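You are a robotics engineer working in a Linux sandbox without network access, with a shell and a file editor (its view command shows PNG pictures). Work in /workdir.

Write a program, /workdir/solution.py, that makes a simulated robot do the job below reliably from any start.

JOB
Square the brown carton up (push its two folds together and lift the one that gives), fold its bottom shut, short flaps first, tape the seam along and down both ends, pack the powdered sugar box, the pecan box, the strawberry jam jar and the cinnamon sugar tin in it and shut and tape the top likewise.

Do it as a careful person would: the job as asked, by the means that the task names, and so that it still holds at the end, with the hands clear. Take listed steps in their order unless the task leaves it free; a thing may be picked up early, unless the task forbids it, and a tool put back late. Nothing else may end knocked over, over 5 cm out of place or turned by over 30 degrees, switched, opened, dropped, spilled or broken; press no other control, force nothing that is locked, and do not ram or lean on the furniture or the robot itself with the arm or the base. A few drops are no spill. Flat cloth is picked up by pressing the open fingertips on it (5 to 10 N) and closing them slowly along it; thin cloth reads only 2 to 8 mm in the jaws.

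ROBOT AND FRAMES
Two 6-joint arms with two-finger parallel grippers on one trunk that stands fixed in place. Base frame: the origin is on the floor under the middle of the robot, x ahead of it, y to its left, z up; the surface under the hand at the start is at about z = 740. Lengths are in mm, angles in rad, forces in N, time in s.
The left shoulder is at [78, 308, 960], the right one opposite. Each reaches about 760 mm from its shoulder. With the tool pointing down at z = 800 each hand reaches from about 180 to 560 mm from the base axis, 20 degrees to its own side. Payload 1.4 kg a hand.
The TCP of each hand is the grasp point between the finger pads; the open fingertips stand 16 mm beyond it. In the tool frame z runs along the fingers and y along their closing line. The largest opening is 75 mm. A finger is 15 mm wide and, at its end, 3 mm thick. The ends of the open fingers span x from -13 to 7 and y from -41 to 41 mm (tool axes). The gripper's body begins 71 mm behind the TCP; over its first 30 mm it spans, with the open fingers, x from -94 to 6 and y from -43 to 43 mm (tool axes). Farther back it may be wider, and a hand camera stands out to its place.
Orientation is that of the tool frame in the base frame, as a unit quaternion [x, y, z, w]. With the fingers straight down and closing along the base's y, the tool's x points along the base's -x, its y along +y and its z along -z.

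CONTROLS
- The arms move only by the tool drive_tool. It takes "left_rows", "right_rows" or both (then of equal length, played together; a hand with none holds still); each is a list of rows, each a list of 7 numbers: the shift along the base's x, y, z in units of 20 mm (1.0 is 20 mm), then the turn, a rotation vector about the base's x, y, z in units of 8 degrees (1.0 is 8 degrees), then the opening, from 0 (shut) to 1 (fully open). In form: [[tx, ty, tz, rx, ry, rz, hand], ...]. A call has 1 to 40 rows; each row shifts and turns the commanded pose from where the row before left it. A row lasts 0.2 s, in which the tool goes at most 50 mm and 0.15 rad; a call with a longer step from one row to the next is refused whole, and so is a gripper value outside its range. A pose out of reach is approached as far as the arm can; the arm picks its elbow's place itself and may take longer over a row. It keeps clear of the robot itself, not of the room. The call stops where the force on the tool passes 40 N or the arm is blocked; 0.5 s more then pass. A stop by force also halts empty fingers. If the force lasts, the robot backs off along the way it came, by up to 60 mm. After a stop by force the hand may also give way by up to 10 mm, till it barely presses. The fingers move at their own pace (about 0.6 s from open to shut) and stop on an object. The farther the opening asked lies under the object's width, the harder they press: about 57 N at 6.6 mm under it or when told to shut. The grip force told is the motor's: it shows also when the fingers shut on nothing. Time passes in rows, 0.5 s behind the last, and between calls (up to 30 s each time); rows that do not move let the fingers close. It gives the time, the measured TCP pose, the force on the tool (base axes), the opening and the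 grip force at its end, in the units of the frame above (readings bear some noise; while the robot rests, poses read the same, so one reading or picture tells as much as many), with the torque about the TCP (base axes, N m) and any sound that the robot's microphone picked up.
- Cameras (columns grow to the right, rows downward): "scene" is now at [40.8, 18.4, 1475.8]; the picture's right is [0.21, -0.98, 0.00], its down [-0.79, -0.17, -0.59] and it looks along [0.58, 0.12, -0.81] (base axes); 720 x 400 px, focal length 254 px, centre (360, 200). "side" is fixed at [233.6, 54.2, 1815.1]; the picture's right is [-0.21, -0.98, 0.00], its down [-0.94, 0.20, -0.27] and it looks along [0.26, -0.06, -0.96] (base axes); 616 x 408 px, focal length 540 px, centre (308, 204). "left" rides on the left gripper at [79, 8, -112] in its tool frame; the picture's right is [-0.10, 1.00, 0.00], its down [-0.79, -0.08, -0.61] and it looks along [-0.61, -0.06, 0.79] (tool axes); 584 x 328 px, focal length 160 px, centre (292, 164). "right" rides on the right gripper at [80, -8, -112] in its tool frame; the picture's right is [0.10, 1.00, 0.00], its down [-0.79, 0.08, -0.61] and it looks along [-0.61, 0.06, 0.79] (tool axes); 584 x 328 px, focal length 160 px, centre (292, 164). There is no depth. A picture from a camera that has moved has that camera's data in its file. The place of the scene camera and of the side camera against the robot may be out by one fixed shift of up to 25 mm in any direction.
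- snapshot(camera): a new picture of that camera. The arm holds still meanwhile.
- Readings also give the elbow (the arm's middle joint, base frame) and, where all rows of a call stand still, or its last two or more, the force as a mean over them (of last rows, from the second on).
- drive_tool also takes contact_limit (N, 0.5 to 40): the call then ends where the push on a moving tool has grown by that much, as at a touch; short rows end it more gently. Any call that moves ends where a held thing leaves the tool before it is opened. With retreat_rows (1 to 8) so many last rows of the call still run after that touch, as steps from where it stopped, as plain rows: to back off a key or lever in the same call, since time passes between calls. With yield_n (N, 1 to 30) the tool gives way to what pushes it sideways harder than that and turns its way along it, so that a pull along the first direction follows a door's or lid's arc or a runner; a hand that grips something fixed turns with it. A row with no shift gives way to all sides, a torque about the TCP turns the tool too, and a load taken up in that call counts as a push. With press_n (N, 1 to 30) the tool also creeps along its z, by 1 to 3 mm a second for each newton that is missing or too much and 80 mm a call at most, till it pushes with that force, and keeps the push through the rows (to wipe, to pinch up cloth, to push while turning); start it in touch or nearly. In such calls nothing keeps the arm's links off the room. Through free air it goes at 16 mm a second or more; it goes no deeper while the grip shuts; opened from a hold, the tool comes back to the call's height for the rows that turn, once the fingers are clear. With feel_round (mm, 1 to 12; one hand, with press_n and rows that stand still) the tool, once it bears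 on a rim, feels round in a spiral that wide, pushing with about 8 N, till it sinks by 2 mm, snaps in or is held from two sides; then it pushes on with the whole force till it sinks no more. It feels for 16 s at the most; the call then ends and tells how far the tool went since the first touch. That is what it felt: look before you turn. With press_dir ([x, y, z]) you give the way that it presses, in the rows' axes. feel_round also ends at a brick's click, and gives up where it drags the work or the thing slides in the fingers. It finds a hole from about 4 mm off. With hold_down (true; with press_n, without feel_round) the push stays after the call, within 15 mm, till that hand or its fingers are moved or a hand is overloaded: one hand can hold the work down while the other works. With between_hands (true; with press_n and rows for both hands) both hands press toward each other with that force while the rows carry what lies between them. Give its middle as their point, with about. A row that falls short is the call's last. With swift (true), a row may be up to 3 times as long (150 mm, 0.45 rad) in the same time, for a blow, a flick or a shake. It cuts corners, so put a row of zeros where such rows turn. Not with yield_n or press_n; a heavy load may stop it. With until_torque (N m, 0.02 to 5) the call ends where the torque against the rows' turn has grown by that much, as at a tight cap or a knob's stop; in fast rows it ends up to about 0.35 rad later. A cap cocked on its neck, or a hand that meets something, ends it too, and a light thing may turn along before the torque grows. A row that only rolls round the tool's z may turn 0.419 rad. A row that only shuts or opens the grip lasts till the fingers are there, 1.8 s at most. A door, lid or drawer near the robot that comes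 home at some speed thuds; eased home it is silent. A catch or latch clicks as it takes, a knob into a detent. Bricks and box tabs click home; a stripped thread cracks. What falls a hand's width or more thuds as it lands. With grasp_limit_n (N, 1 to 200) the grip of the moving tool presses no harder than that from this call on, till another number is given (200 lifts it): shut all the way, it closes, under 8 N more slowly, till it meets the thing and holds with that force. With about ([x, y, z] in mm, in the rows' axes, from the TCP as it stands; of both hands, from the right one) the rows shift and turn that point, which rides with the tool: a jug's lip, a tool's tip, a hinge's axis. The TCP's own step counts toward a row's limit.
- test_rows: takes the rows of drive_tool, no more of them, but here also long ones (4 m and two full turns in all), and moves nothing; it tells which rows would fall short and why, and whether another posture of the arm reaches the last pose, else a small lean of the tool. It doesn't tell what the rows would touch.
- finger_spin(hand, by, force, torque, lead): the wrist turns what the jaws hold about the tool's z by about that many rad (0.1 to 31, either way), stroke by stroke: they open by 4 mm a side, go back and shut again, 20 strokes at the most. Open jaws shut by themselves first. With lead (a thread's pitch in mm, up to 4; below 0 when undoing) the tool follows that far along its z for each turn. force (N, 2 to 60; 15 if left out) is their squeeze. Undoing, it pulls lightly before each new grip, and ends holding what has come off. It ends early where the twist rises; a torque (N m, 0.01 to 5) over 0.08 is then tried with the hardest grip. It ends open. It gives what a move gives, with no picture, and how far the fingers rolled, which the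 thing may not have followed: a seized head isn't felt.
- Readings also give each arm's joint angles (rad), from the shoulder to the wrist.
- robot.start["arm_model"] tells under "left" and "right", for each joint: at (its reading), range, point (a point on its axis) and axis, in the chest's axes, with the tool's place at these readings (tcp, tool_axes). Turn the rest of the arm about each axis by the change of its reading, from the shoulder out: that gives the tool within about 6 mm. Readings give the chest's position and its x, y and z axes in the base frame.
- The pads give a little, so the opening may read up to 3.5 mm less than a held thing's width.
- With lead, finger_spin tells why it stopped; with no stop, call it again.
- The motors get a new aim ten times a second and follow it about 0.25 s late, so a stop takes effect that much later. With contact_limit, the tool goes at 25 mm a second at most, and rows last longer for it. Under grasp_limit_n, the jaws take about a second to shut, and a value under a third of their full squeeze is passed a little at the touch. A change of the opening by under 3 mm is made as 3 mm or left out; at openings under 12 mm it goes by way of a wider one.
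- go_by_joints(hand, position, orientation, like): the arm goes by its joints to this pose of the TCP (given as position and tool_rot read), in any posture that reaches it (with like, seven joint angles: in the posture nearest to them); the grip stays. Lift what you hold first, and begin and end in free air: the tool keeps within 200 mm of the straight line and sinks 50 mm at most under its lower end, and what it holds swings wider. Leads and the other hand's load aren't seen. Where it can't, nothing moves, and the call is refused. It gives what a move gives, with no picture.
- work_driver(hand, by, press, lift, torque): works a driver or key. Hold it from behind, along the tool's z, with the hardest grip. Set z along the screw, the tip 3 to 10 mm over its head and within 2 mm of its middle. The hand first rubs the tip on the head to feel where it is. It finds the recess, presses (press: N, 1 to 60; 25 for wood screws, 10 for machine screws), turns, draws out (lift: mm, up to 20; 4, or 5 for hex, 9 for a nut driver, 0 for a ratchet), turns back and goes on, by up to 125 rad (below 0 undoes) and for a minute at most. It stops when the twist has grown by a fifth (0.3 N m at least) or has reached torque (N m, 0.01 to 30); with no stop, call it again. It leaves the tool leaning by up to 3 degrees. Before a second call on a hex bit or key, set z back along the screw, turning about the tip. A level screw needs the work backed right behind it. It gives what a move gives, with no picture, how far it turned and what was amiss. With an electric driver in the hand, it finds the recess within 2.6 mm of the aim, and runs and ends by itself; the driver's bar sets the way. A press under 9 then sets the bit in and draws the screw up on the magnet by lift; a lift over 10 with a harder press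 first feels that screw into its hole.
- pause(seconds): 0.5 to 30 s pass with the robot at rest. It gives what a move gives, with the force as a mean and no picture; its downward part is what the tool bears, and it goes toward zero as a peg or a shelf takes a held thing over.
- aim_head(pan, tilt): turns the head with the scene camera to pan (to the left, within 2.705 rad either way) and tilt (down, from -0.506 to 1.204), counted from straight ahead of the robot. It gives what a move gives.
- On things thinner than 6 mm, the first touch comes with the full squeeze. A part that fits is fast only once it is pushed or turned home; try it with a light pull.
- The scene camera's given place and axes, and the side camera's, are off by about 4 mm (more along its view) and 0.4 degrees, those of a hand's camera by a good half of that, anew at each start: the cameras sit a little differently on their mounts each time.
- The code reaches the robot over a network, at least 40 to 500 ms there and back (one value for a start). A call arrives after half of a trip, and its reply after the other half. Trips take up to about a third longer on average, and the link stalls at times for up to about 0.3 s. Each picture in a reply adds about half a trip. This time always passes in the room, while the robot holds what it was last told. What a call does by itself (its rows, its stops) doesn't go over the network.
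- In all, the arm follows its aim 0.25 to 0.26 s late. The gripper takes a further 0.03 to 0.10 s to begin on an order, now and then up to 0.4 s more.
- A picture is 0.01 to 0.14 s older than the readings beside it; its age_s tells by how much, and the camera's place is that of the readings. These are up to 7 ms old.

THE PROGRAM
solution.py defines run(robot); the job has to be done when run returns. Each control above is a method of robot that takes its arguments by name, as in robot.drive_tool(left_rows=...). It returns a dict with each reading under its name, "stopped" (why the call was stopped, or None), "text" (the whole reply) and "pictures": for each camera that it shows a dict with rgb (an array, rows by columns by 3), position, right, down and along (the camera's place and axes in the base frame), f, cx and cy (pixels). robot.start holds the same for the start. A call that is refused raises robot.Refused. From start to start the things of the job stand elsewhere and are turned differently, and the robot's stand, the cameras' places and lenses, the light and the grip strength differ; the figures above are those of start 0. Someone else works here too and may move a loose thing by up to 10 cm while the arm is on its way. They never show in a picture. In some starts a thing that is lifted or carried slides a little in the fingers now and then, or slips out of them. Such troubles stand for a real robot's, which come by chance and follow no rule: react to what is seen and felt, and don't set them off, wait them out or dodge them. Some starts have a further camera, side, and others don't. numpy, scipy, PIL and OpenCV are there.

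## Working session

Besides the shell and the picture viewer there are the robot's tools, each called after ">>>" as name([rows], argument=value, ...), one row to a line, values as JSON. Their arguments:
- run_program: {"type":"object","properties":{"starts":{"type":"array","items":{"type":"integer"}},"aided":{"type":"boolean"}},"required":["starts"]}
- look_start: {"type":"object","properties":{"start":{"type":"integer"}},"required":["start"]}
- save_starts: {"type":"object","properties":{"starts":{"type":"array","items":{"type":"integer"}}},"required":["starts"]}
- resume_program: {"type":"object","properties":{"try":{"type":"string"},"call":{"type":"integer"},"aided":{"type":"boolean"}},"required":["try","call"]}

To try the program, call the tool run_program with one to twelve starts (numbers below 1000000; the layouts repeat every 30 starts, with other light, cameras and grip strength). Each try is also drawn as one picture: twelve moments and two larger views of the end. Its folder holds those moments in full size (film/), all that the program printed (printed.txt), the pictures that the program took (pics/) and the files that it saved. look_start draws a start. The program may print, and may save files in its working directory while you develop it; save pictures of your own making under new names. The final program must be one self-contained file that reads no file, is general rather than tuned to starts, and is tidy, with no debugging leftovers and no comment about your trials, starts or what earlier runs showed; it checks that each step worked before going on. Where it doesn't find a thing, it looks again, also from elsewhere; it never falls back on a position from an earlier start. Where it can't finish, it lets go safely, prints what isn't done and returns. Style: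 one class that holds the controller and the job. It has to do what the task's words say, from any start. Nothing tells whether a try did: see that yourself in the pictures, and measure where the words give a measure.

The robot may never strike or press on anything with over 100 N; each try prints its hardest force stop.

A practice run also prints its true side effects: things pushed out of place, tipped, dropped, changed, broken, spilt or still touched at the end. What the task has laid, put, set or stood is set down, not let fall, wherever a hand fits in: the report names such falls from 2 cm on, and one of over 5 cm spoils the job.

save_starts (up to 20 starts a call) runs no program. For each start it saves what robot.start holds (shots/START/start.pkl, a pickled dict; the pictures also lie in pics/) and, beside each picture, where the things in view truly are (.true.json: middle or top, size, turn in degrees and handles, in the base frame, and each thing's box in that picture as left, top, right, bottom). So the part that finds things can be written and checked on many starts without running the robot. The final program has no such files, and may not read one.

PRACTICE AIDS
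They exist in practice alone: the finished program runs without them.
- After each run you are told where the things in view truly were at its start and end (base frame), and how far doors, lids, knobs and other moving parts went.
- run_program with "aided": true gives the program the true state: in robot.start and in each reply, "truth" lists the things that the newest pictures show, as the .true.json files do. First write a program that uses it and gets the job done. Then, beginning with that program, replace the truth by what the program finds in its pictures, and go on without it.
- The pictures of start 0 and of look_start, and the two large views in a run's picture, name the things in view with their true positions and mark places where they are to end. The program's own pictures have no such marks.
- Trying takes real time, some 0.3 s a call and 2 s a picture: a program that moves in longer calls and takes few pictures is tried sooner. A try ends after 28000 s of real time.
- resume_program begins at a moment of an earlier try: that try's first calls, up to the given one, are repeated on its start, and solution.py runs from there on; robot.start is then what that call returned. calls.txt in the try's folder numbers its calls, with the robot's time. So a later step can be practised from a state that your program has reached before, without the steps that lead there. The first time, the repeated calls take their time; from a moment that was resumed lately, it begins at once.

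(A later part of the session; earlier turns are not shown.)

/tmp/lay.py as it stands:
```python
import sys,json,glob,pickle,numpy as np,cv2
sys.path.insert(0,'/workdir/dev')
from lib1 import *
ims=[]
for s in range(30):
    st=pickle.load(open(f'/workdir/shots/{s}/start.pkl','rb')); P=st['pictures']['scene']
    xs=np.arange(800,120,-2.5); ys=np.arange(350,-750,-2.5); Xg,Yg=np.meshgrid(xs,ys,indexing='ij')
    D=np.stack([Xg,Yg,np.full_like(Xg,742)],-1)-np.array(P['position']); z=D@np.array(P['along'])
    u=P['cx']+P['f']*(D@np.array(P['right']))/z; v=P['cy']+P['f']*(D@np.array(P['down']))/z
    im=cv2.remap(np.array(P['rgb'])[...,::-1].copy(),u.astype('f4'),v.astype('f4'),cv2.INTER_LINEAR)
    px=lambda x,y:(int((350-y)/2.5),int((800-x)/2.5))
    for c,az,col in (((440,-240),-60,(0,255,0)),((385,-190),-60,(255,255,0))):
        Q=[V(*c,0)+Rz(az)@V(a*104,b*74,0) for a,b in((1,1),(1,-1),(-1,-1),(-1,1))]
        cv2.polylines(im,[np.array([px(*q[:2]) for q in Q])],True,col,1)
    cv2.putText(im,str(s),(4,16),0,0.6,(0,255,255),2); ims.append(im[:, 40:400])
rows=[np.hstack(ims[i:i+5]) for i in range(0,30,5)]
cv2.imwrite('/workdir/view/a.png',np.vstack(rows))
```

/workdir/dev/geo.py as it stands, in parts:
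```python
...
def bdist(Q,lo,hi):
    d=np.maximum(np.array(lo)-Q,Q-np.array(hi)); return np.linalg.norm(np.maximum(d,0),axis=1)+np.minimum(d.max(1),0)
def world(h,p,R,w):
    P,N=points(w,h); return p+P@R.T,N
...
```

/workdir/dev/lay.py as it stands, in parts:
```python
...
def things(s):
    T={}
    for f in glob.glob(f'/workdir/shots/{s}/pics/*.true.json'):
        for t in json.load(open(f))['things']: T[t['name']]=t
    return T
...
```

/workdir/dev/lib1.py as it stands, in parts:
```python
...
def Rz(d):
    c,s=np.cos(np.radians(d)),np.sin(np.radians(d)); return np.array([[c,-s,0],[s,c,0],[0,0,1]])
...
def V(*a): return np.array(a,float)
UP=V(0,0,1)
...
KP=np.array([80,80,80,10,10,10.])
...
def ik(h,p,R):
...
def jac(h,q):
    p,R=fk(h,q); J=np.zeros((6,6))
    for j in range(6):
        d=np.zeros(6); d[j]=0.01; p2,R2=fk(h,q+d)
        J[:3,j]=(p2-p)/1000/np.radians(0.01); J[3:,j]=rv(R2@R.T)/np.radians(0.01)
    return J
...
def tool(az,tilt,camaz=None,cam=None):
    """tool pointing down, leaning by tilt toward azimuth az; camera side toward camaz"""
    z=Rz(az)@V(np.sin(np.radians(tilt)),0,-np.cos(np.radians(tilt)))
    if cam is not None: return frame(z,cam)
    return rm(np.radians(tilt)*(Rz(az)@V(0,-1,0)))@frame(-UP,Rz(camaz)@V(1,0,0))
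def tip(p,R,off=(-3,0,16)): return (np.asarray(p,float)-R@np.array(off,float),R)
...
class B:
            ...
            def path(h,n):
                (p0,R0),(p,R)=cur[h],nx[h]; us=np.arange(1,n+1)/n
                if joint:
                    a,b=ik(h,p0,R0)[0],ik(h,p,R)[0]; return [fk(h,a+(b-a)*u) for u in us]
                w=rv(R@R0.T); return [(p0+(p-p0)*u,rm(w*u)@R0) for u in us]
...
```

```bash
cd /workdir; for r in 018 019 033 038 047 049; do echo "== $r"; awk '/^def run/{f=1} f' runs/${r}_start0/solution.py | cut -c1-220; done; echo == e4; cat dev/e4.py | cut -c1-200 | tail -22
```

```text
== 018
def run(robot):
    b=B(robot); T=b.truth(); c=T['carton']
    O=V(*c['centre'][:2],740); Y=c['yaw']; C=Rz(Y); ex=C[:,0]
    P=lambda x,y,z: O+C@V(x,y,z)
    RL=tool(-78,44,camaz=192); RR=tool(Y+180,-3,camaz=Y-90)
    y=0
    b.quiet=True
    b.go('up',left=tip(P(-114,y,120),RL),right=tip(P(256,y,120),RR),gl=0,gr=0,joint=True)
    b.go('dn',left=tip(P(-114,y,25),RL),right=tip(P(256,y,25),RR))
    b.settle('s','left','right')
    b.go('dn',left=tip(P(-114,y,-3),RL),right=tip(P(256,y,-6),RR),step=6)
    zl,zr=b.tipz('left'),b.tipz('right'); print('z',zl,zr)
    b.go('up',right=tip(P(256,y,zr+2),RR),step=6,fl=-UP*5)
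    b.quiet=False
    b.go('in',right=tip(P(222,y,zr+2),RR),step=4); b.state()
    b.snap('right','left')
    p0=b.pose('right')[0]
    for f in (6,12,18,24,30,35):
        b.go(f'f{f}',fl=ex*f*0.8-UP*5,fr=-ex*f,n=4); b.state()
        if np.linalg.norm(b.pose('right')[0]-p0)>30 or b.last['stopped']: break
    b.snap('right','left')
    for z in (6,12,20):
        b.go(f'z{z}',right=tip(P(222,y,zr+2+z),RR),step=4); b.state()
== 019
def run(robot):
    b=B(robot)
    C=Rz(-102); ex=C[:,0]
    p,R=b.aim('right')
    b.go('f',fr=-ex*28,n=3)
    for z in (8,14,20,30,45,60):
        b.go(f'z{z}',right=(p+UP*z-ex*z*z/400,R),step=4); b.state()
        if z in (20,60): b.snap('left','right')
== 033
def run(robot):
    b=B(robot); b.quiet=True
    O,C,th,c=carton(b); O[2]=740; ex,ey=C[:,0],C[:,1]; C=Rz(azof(ex)); ex,ey=C[:,0],C[:,1]
    P=lambda x,y,z: O+C@V(x,y,z)
    def vc(th,out=0):
        tau=min(50,90-th/2); z=-ex*sd(tau)-UP*cd(tau); R=frame(z,-ey)
        corner=P(100,0,3.8)+140*(ex*cd(th)+UP*sd(th))+V(0,0,3.8)+ex*3.8*np.tan(np.radians(90-th/2))*0.5
        return tip(corner+z*(min(25,20/np.tan(np.radians(th/2)))-out),R)
    print([round(ik('right',*vc(t))[1]) for t in (35,60,90,120,145)])
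    b.go('off',right=(b.aim('right')[0]+ex*40+UP*40,None),fr=(0,0,0))
    b.go('pre',right=vc(th,50),gr=40/75,joint=True); b.settle('s','right')
    b.go('in',right=vc(th),step=8); carton(b,('right',))
    b.go('a',right=[vc(t) for t in (45,55,65)],step=8,fr=-ex*3); carton(b)
    b.go('a',right=[vc(t) for t in (75,88)],step=8,fr=-ex*3-UP*4); carton(b)
    b.go('a',fr=-ex*3-UP*10,n=4); carton(b,('right','scene'))
    b.go('l',left=[(b.aim('left')[0]-ex*25+UP*50,None),(V(350,150,900),None)],fl=(0,0,0)); carton(b)
    for a in (105,120,135,145):
        b.go('a',right=vc(a),step=8,fr=-ex*2-UP*10); carton(b)
    b.snap('right')
    b.go('a',right=[vc(a) for a in (130,115,100)],step=8,fr=-UP*3); carton(b)
    b.go('a',right=[vc(90,10),vc(85,50)],step=8,fr=(0,0,0)); carton(b)
== 038
def run(robot):
    b=B(robot); b.quiet=True
    O,C,th,c=carton(b)
    b.go('park',right=(V(330,-480,950),DOWN),joint=True)
    stand(b,c,Rz(azof(C[:,0])),V(440,-240,867),Rz(-60)@Rx(-90))
== 047
def run(robot):
    b=B(robot); b.quiet=True; K=Box(b); P,D=K.P,K.D
    def over(side,seq):
        for a,w in seq: b.go('a',right=K.straddle(side,a,w),gr=w/75,fr=-UP*3.5*sd(a),step=4)
        K.rep('right')
    def release(side):
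        b.go('rel',right=K.straddle(side,130,60),gr=60/75,fr=(0,0,0),step=6); b.go('rel',right=[K.straddle(side,95),K.straddle(side,55)],gr=1,step=8); K.rep('right')
    p,R=b.aim('right'); b.go('out',right=(p+D(25,-25,0),R),gr=1)
    b.go('o',right=K.straddle(1,0,out=20)); b.settle('s','right'); b.go('a',right=K.straddle(1,0),step=6)
    K.sweep('right',1,lambda a:K.straddle(1,a),0,95,f=2.5); over(1,[(120,54)])
    b.go('open',gl=0.6,n=3); p,R=b.aim('left'); b.go('out',left=(p+UP*45-D(30,0,0),R),gl=0.8); K.loc()
    OL=V(3,0,16); b.mem['atleft']=OL
    def faceL(a,**k): return tip(K.arc(-1,a,-15,r=54,**k),tool(K.az,np.interp(a,[0,40,120],[80,50,43]),camaz=K.az+180),OL)
    p,R=faceL(0,out=50); b.go('pre',left=[(p+UP*50,R),faceL(0,out=25)],gl=1); b.settle('s','left'); b.go('a',left=faceL(0),step=6); K.rep('left')
    F0=b.F['right'].copy()
    K.sweep('left',-1,faceL,0,120,f=2.5,hold='right')
    b.go('a',left=[faceL(80),faceL(40)],fl=(0,0,0),fr=F0,step=8); K.rep('left')
    b.go('back',left=tip(P(-230,0,990),faceL(30)[1],OL))
    over(1,[(140,44),(160,26)]); release(1); K.loc()
    if not DRY and b.truth()['left bottom flap']['now']<35: return
    p,R=K.straddle(-1,45); b.go('up',right=[(b.aim('right')[0]+UP*25,None),(p+UP*25,R)]); b.settle('s','right')
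    over(-1,[(55,75),(75,75),(95,75)]); over(-1,[(120,58),(140,44),(160,26)]); release(-1)
== 049
def run(robot):
    b=B(robot); b.quiet=True; K=Box(b); P,D=K.P,K.D
    OL=V(-1,0,16); b.mem['atleft']=OL
    def faceL(a,**k): return tip(K.arc(-1,a,-12,r=54,**k),tool(K.az,np.interp(a,[0,30,75,120],[78,70,48,43]),camaz=K.az+180),OL)
    p,R=faceL(0,out=50); b.go('pre',left=[(p+UP*50,R),faceL(0,out=25)],gl=55/75); b.settle('s','left'); b.go('a',left=faceL(0),step=6); K.rep('left')
    F0=b.F['right'].copy()
    K.sweep('left',-1,faceL,0,120,f=3,hold='right',r=54)
    b.go('a',left=[faceL(80),faceL(40)],fl=(0,0,0),fr=F0,step=8); K.rep('left')
    b.go('back',left=tip(P(-230,0,990),faceL(30)[1],OL)); K.loc()
    K.over(1,[(140,44),(160,26)]); K.release(1); K.loc()
    if not DRY and b.truth()['left bottom flap']['now']<35: return
    p,R=K.straddle(-1,45); b.go('up',right=[(b.aim('right')[0]+UP*30,R),(p+UP*25,R)],gr=1); b.settle('s','right')
    K.over(-1,[(55,75),(75,75),(95,75)]); K.over(-1,[(120,58),(140,44),(160,26)]); K.release(-1)
== e4
    names=sorted(['pecan box','powdered sugar box'],key=lambda n:-T[n]['centre'][1])
    for h,n in zip(HS,names):
        t=T[n]; p=V(*t['centre'])+V(0,0,4); R=grasp_pose(h,p,t['yaw'])
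        b.go('o',**{h:(p+V(0,0,110),R)},joint=True); b.go('o',**{h:(p+V(0,0,50),R)}); b.settle('s',h); b.go('d',**{h:(p,R)},step=12)
        b.go('g',**{'g'+h[0]:0},grasp_limit_n=20,hold=6); print(h,n,b.last[h+'_grip_width'],b.pose(h)[1].T@(V(*b.truth()[n]['centre'])-b.pose(h)[0]))
        b.go('u',**{h:(p+V(0,0,120),R)}); b.go('up',**{h:([330,380 if h=='left' else -380,960],Ry(-20)@DOWN)},joint=True)
    b.snap('scene','left','right')
    for k in range(60):
        G={}
        for h,sg in (('left',1),('right',-1)):
            while True:
                p=np.array([rng.uniform(300,540),sg*rng.uniform(150,480),rng.uniform(880,1100)])
                R=Rz(rng.uniform(-70,70))@Ry(-rng.uniform(-10,90))@DOWN@Rz(rng.uniform(-100,100))
                if k%2:
                    p,R=fk(h,b.qd[h]+rng.normal(size=6)*6)
                if ik(h,p,R)[1]>5 and p[2]>880 and abs(p[1])>140 and (p+R@CAMP[h])[2]>860: break
            G[h]=(p,R)
        q0=dict(b.qd)
        b.go('',joint=True,step=40,ang=0.12,hold=3,**G); T=b.truth()
        for h,n in zip(HS,names):
            if n in T: log.append(dict(h=h,q0=q0[h],q=b.q(h),pose=b.pose(h),t=T[n],w=b.last[h+'_grip_width']))
    print(len(log)); pickle.dump(log,open('log.pkl','wb'))
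```

```bash
cd /workdir; for r in 033 047 049; do echo "== $r"; cut -c1-135 runs/${r}_start0/printed.txt | sed 's/up \[[^]]*\]//' | grep -v '^#' | head -42 | awk 'NR%2==1'; done
```

```text
== 033
   ~#46 th 36 c [ 444.  -263.9  784.5] Xaz -101   res1 
   !! unreachable pre right [ 403.3 -454.   855.3] [-38.5  61.6  55.6  91.5  42.9 -38.8] -3.4552536128171027
   ~#55 th 64 c [ 450.  -236.9  808.4] Xaz -102   res1 
   ~#60 th 92 c [ 455.4 -206.6  814.3] Xaz -102   res1 
   ~#64 th 109 c [ 459.3 -186.   809.8] Xaz -102   res1 
   ~#68 th 135 c [ 464.9 -159.5  792.9] Xaz -102   res1 
   ~#73 th 111 c [ 455.8 -207.   809. ] Xaz -102   res1 
== 047
   ~#114 th 83 c [ 446.  -223.7  867.5] Xaz -64  fB=-2 res1 
   ~#123 th 92 c [ 443.1 -212.8  866.3] Xaz -64  fB=-2 rB=18 res1 
   ~#127 th 92 c [ 443.2 -212.8  866.3] Xaz -64  fB=-2 rB=43 res1 
   ~#131 th 92 c [ 443.2 -212.8  866.3] Xaz -64  fB=-2 rB=95 res1 
   ~#133 th 87 c [ 445.5 -218.   866.3] Xaz -65  fB=-2 rB=125 res0 
       l e [-4.4 -0.7  3.9] F [ 6.9  0.7 -2.3]
      15/73/2.5/6 20/65/2.0/7 23/51/3.1/8
      25/47/4.5/8 29/42/5.9/9 33/34/7.1/9
      46/20/8.3/10 94/10/8.1/9 110/8/2.8/-10
      111/8/2.2/-20 113/8/3.5/-24 115/8/4.5/-25
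       l e [-9.2 -3.8 -3.8] F [ 2.5  0.6 -1.3]
       r e [5.6 1.2 6.3] F [-0.4  0.2 -4.8]
       r e [ 1.2  0.2 -7.9] F [-0.2  0.5  2.5]
   ~#168 th 87 c [ 448.5 -239.4  866.3] Xaz -58  rB=74 res1 
== 049
   ~#137 th 87 c [ 445.5 -218.   866.3] Xaz -65  rB=125 res0 
   ~#143 th 88 c [ 446.7 -217.5  866.3] Xaz -66  rB=126 res0 
   ~#147 th 87 c [ 445.2 -221.2  868.2] Xaz -64  lB=18 rB=122 res1 
   ~#151 th 87 c [ 445.  -222.   866.3] Xaz -64  lB=34 rB=121 res1 
   ~#155 th 87 c [ 445.  -222.   866.3] Xaz -64  lB=69 rB=121 res1 
   ~#159 th 87 c [ 445.  -222.   866.3] Xaz -64  lB=75 rB=121 res1 
   ~#163 th 87 c [ 445.  -222.2  866.3] Xaz -64  lB=77 rB=122 res1 
   ~#167 th 87 c [ 445.  -222.5  866.3] Xaz -64  lB=80 rB=122 res0 
   ~#171 th 87 c [ 445.2 -222.3  866.3] Xaz -64  lB=116 rB=123 res1 
   ~#173 th 87 c [ 445.3 -222.3  866.3] Xaz -64  lB=140 rB=123 res1 
   ~#175 th 87 c [ 444.  -219.5  866.3] Xaz -64  lB=75 rB=125 res1 
   .. a stopped in row 5 (right hand): the held  [array([-3.4,  0.5, -0.7]), array([-2.4,  1.7,  1.1])]
   ~#181 th 88 c [ 437.7 -218.2  869. ] Xaz -61  lB=75 rB=156 res0 
   ~#185 th 87 c [ 440.5 -225.5  866.3] Xaz -58  lB=75 rB=105 res0 
       r e [-2.  -3.2 -3.7] F [-0.2  0.1 -1.5]
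       r e [ 3.  -0.9  3.5] F [-0.8  0.3 -2.7]
       r e [ 0.6 -0.4 -5.3] F [-0.3  0.3  3.2]
```

```bash
cd /workdir; cat > dev/an11.py <<'E'
import sys; sys.path.insert(0,'/workdir/dev')
import geo
exec(open('/workdir/dev/lay.py').read().split("if __name__")[0]); exec(open('dev/tru.py').read())
def obst(T):
    O=[]; I=[t for k,t in T.items() if any(w in k for w in(' box','jar','tin'))]
    for t in I: O.append((V(*t['centre']),Rz(t['yaw']),V(*t['size'])/2))
    O.append((V(*np.mean([t['centre'][:2] for t in I],0),746),Rz(I[0]['yaw']),V(104,104,8))); return O
def dist(Q,O): return min(geo.bdist((Q-c)@R,-h,h).min() for c,R,h in O)
for s in range(30):
    T=things(s); c=T['brown carton']; O=V(*c['centre'][:2],740); Y=c['yaw']; C=Rz(Y); ob=obst(T); out=[]
    for y0 in (0,-35):
     for da in range(-45,76,15):
      for tilt in (30,38,46,54,62):
        for roll in (-90,-60,-30,0,30,60,90):
            R=tool(Y+da,tilt,camaz=Y+da+180+roll); p,_=tip(O+C@V(-108,y0,0),R); q,m=ik('left',p,R); m=min(m,ik('left',p+UP*60,R)[1])
            if m<5: continue
            Q,N=geo.world('left',p,R,0); Q=Q[N!='tip'][::2]; cl=min(dist(Q,ob),Q[:,2].min()-740+5); L=(Q-O)@C; w=(-100-L[(abs(L[:,1])<130)&(L[:,2]<150),0]).min()
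            J=jac('left',q)[:3]; off=np.linalg.norm((J/KP)@J.T@(C[:,0]*22-UP*10))*1000
            out.append((round(min(cl,20,w+15,m+5,(110-off)/2)),round(cl),round(w),round(m),round(off),y0,da,tilt,roll))
    print(s,c['centre'][:2],Y,max(out) if out else None)
E
python3 dev/an11.py
```

```text
0 [454.0, -240.0] -102.0 (13, 13, 4, 20, 85, -35, 0, 46, 60)Traceback (most recent call last):
  File "/workdir/dev/an11.py", line 10, in <module>
    T=things(s); c=T['brown carton']; O=V(*c['centre'][:2],740); Y=c['yaw']; C=Rz(Y); ob=obst(T); out=[]
                   ~^^^^^^^^^^^^^^^^
KeyError: 'brown carton'
```

```bash
cd /workdir; ls dev tools; wc -l dev/*.py | tail -80
```

```text
dev:
an1.py
an10.py
an11.py
an2.py
an3.py
an4.py
an5.py
an6.py
an7.py
an8.py
an9.py
e0.py
e1.py
e10.py
e11.py
e12.py
e13.py
e14.py
e15.py
e16.py
e17.py
e18.py
e19.py
e2.py
e20.py
e21.py
e22.py
e23.py
e24.py
e25.py
e26.py
e27.py
e28.py
e29.py
e3.py
e4.py
e5.py
e6.py
e7.py
e8.py
e9.py
fl.py
flip.py
geo.py
gun.py
lay.py
lib0.py
lib1.py
resume.pkl
tru.py
vis0.py

tools:
crop.py
dry.py
kin.py
last.py
mk.sh
res.py
sheet.py
v.py
   13 dev/an1.py
   26 dev/an10.py
   20 dev/an11.py
   22 dev/an2.py
   18 dev/an3.py
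   11 dev/an4.py
   23 dev/an5.py
   16 dev/an6.py
    6 dev/an7.py
   16 dev/an8.py
   19 dev/an9.py
    0 dev/e0.py
   23 dev/e1.py
   20 dev/e10.py
   23 dev/e11.py
   21 dev/e12.py
    5 dev/e13.py
   19 dev/e14.py
   22 dev/e15.py
   24 dev/e16.py
   34 dev/e17.py
   13 dev/e18.py
    9 dev/e19.py
   20 dev/e2.py
    3 dev/e20.py
   19 dev/e21.py
   16 dev/e22.py
   13 dev/e23.py
   16 dev/e24.py
   16 dev/e25.py
    7 dev/e26.py
   12 dev/e27.py
    3 dev/e28.py
   14 dev/e29.py
   20 dev/e3.py
   34 dev/e4.py
   24 dev/e5.py
   23 dev/e6.py
   17 dev/e7.py
   22 dev/e8.py
   18 dev/e9.py
   76 dev/fl.py
   15 dev/flip.py
   48 dev/geo.py
   41 dev/gun.py
   18 dev/lay.py
   93 dev/lib0.py
  190 dev/lib1.py
  109 dev/tru.py
   31 dev/vis0.py
 1321 total
```

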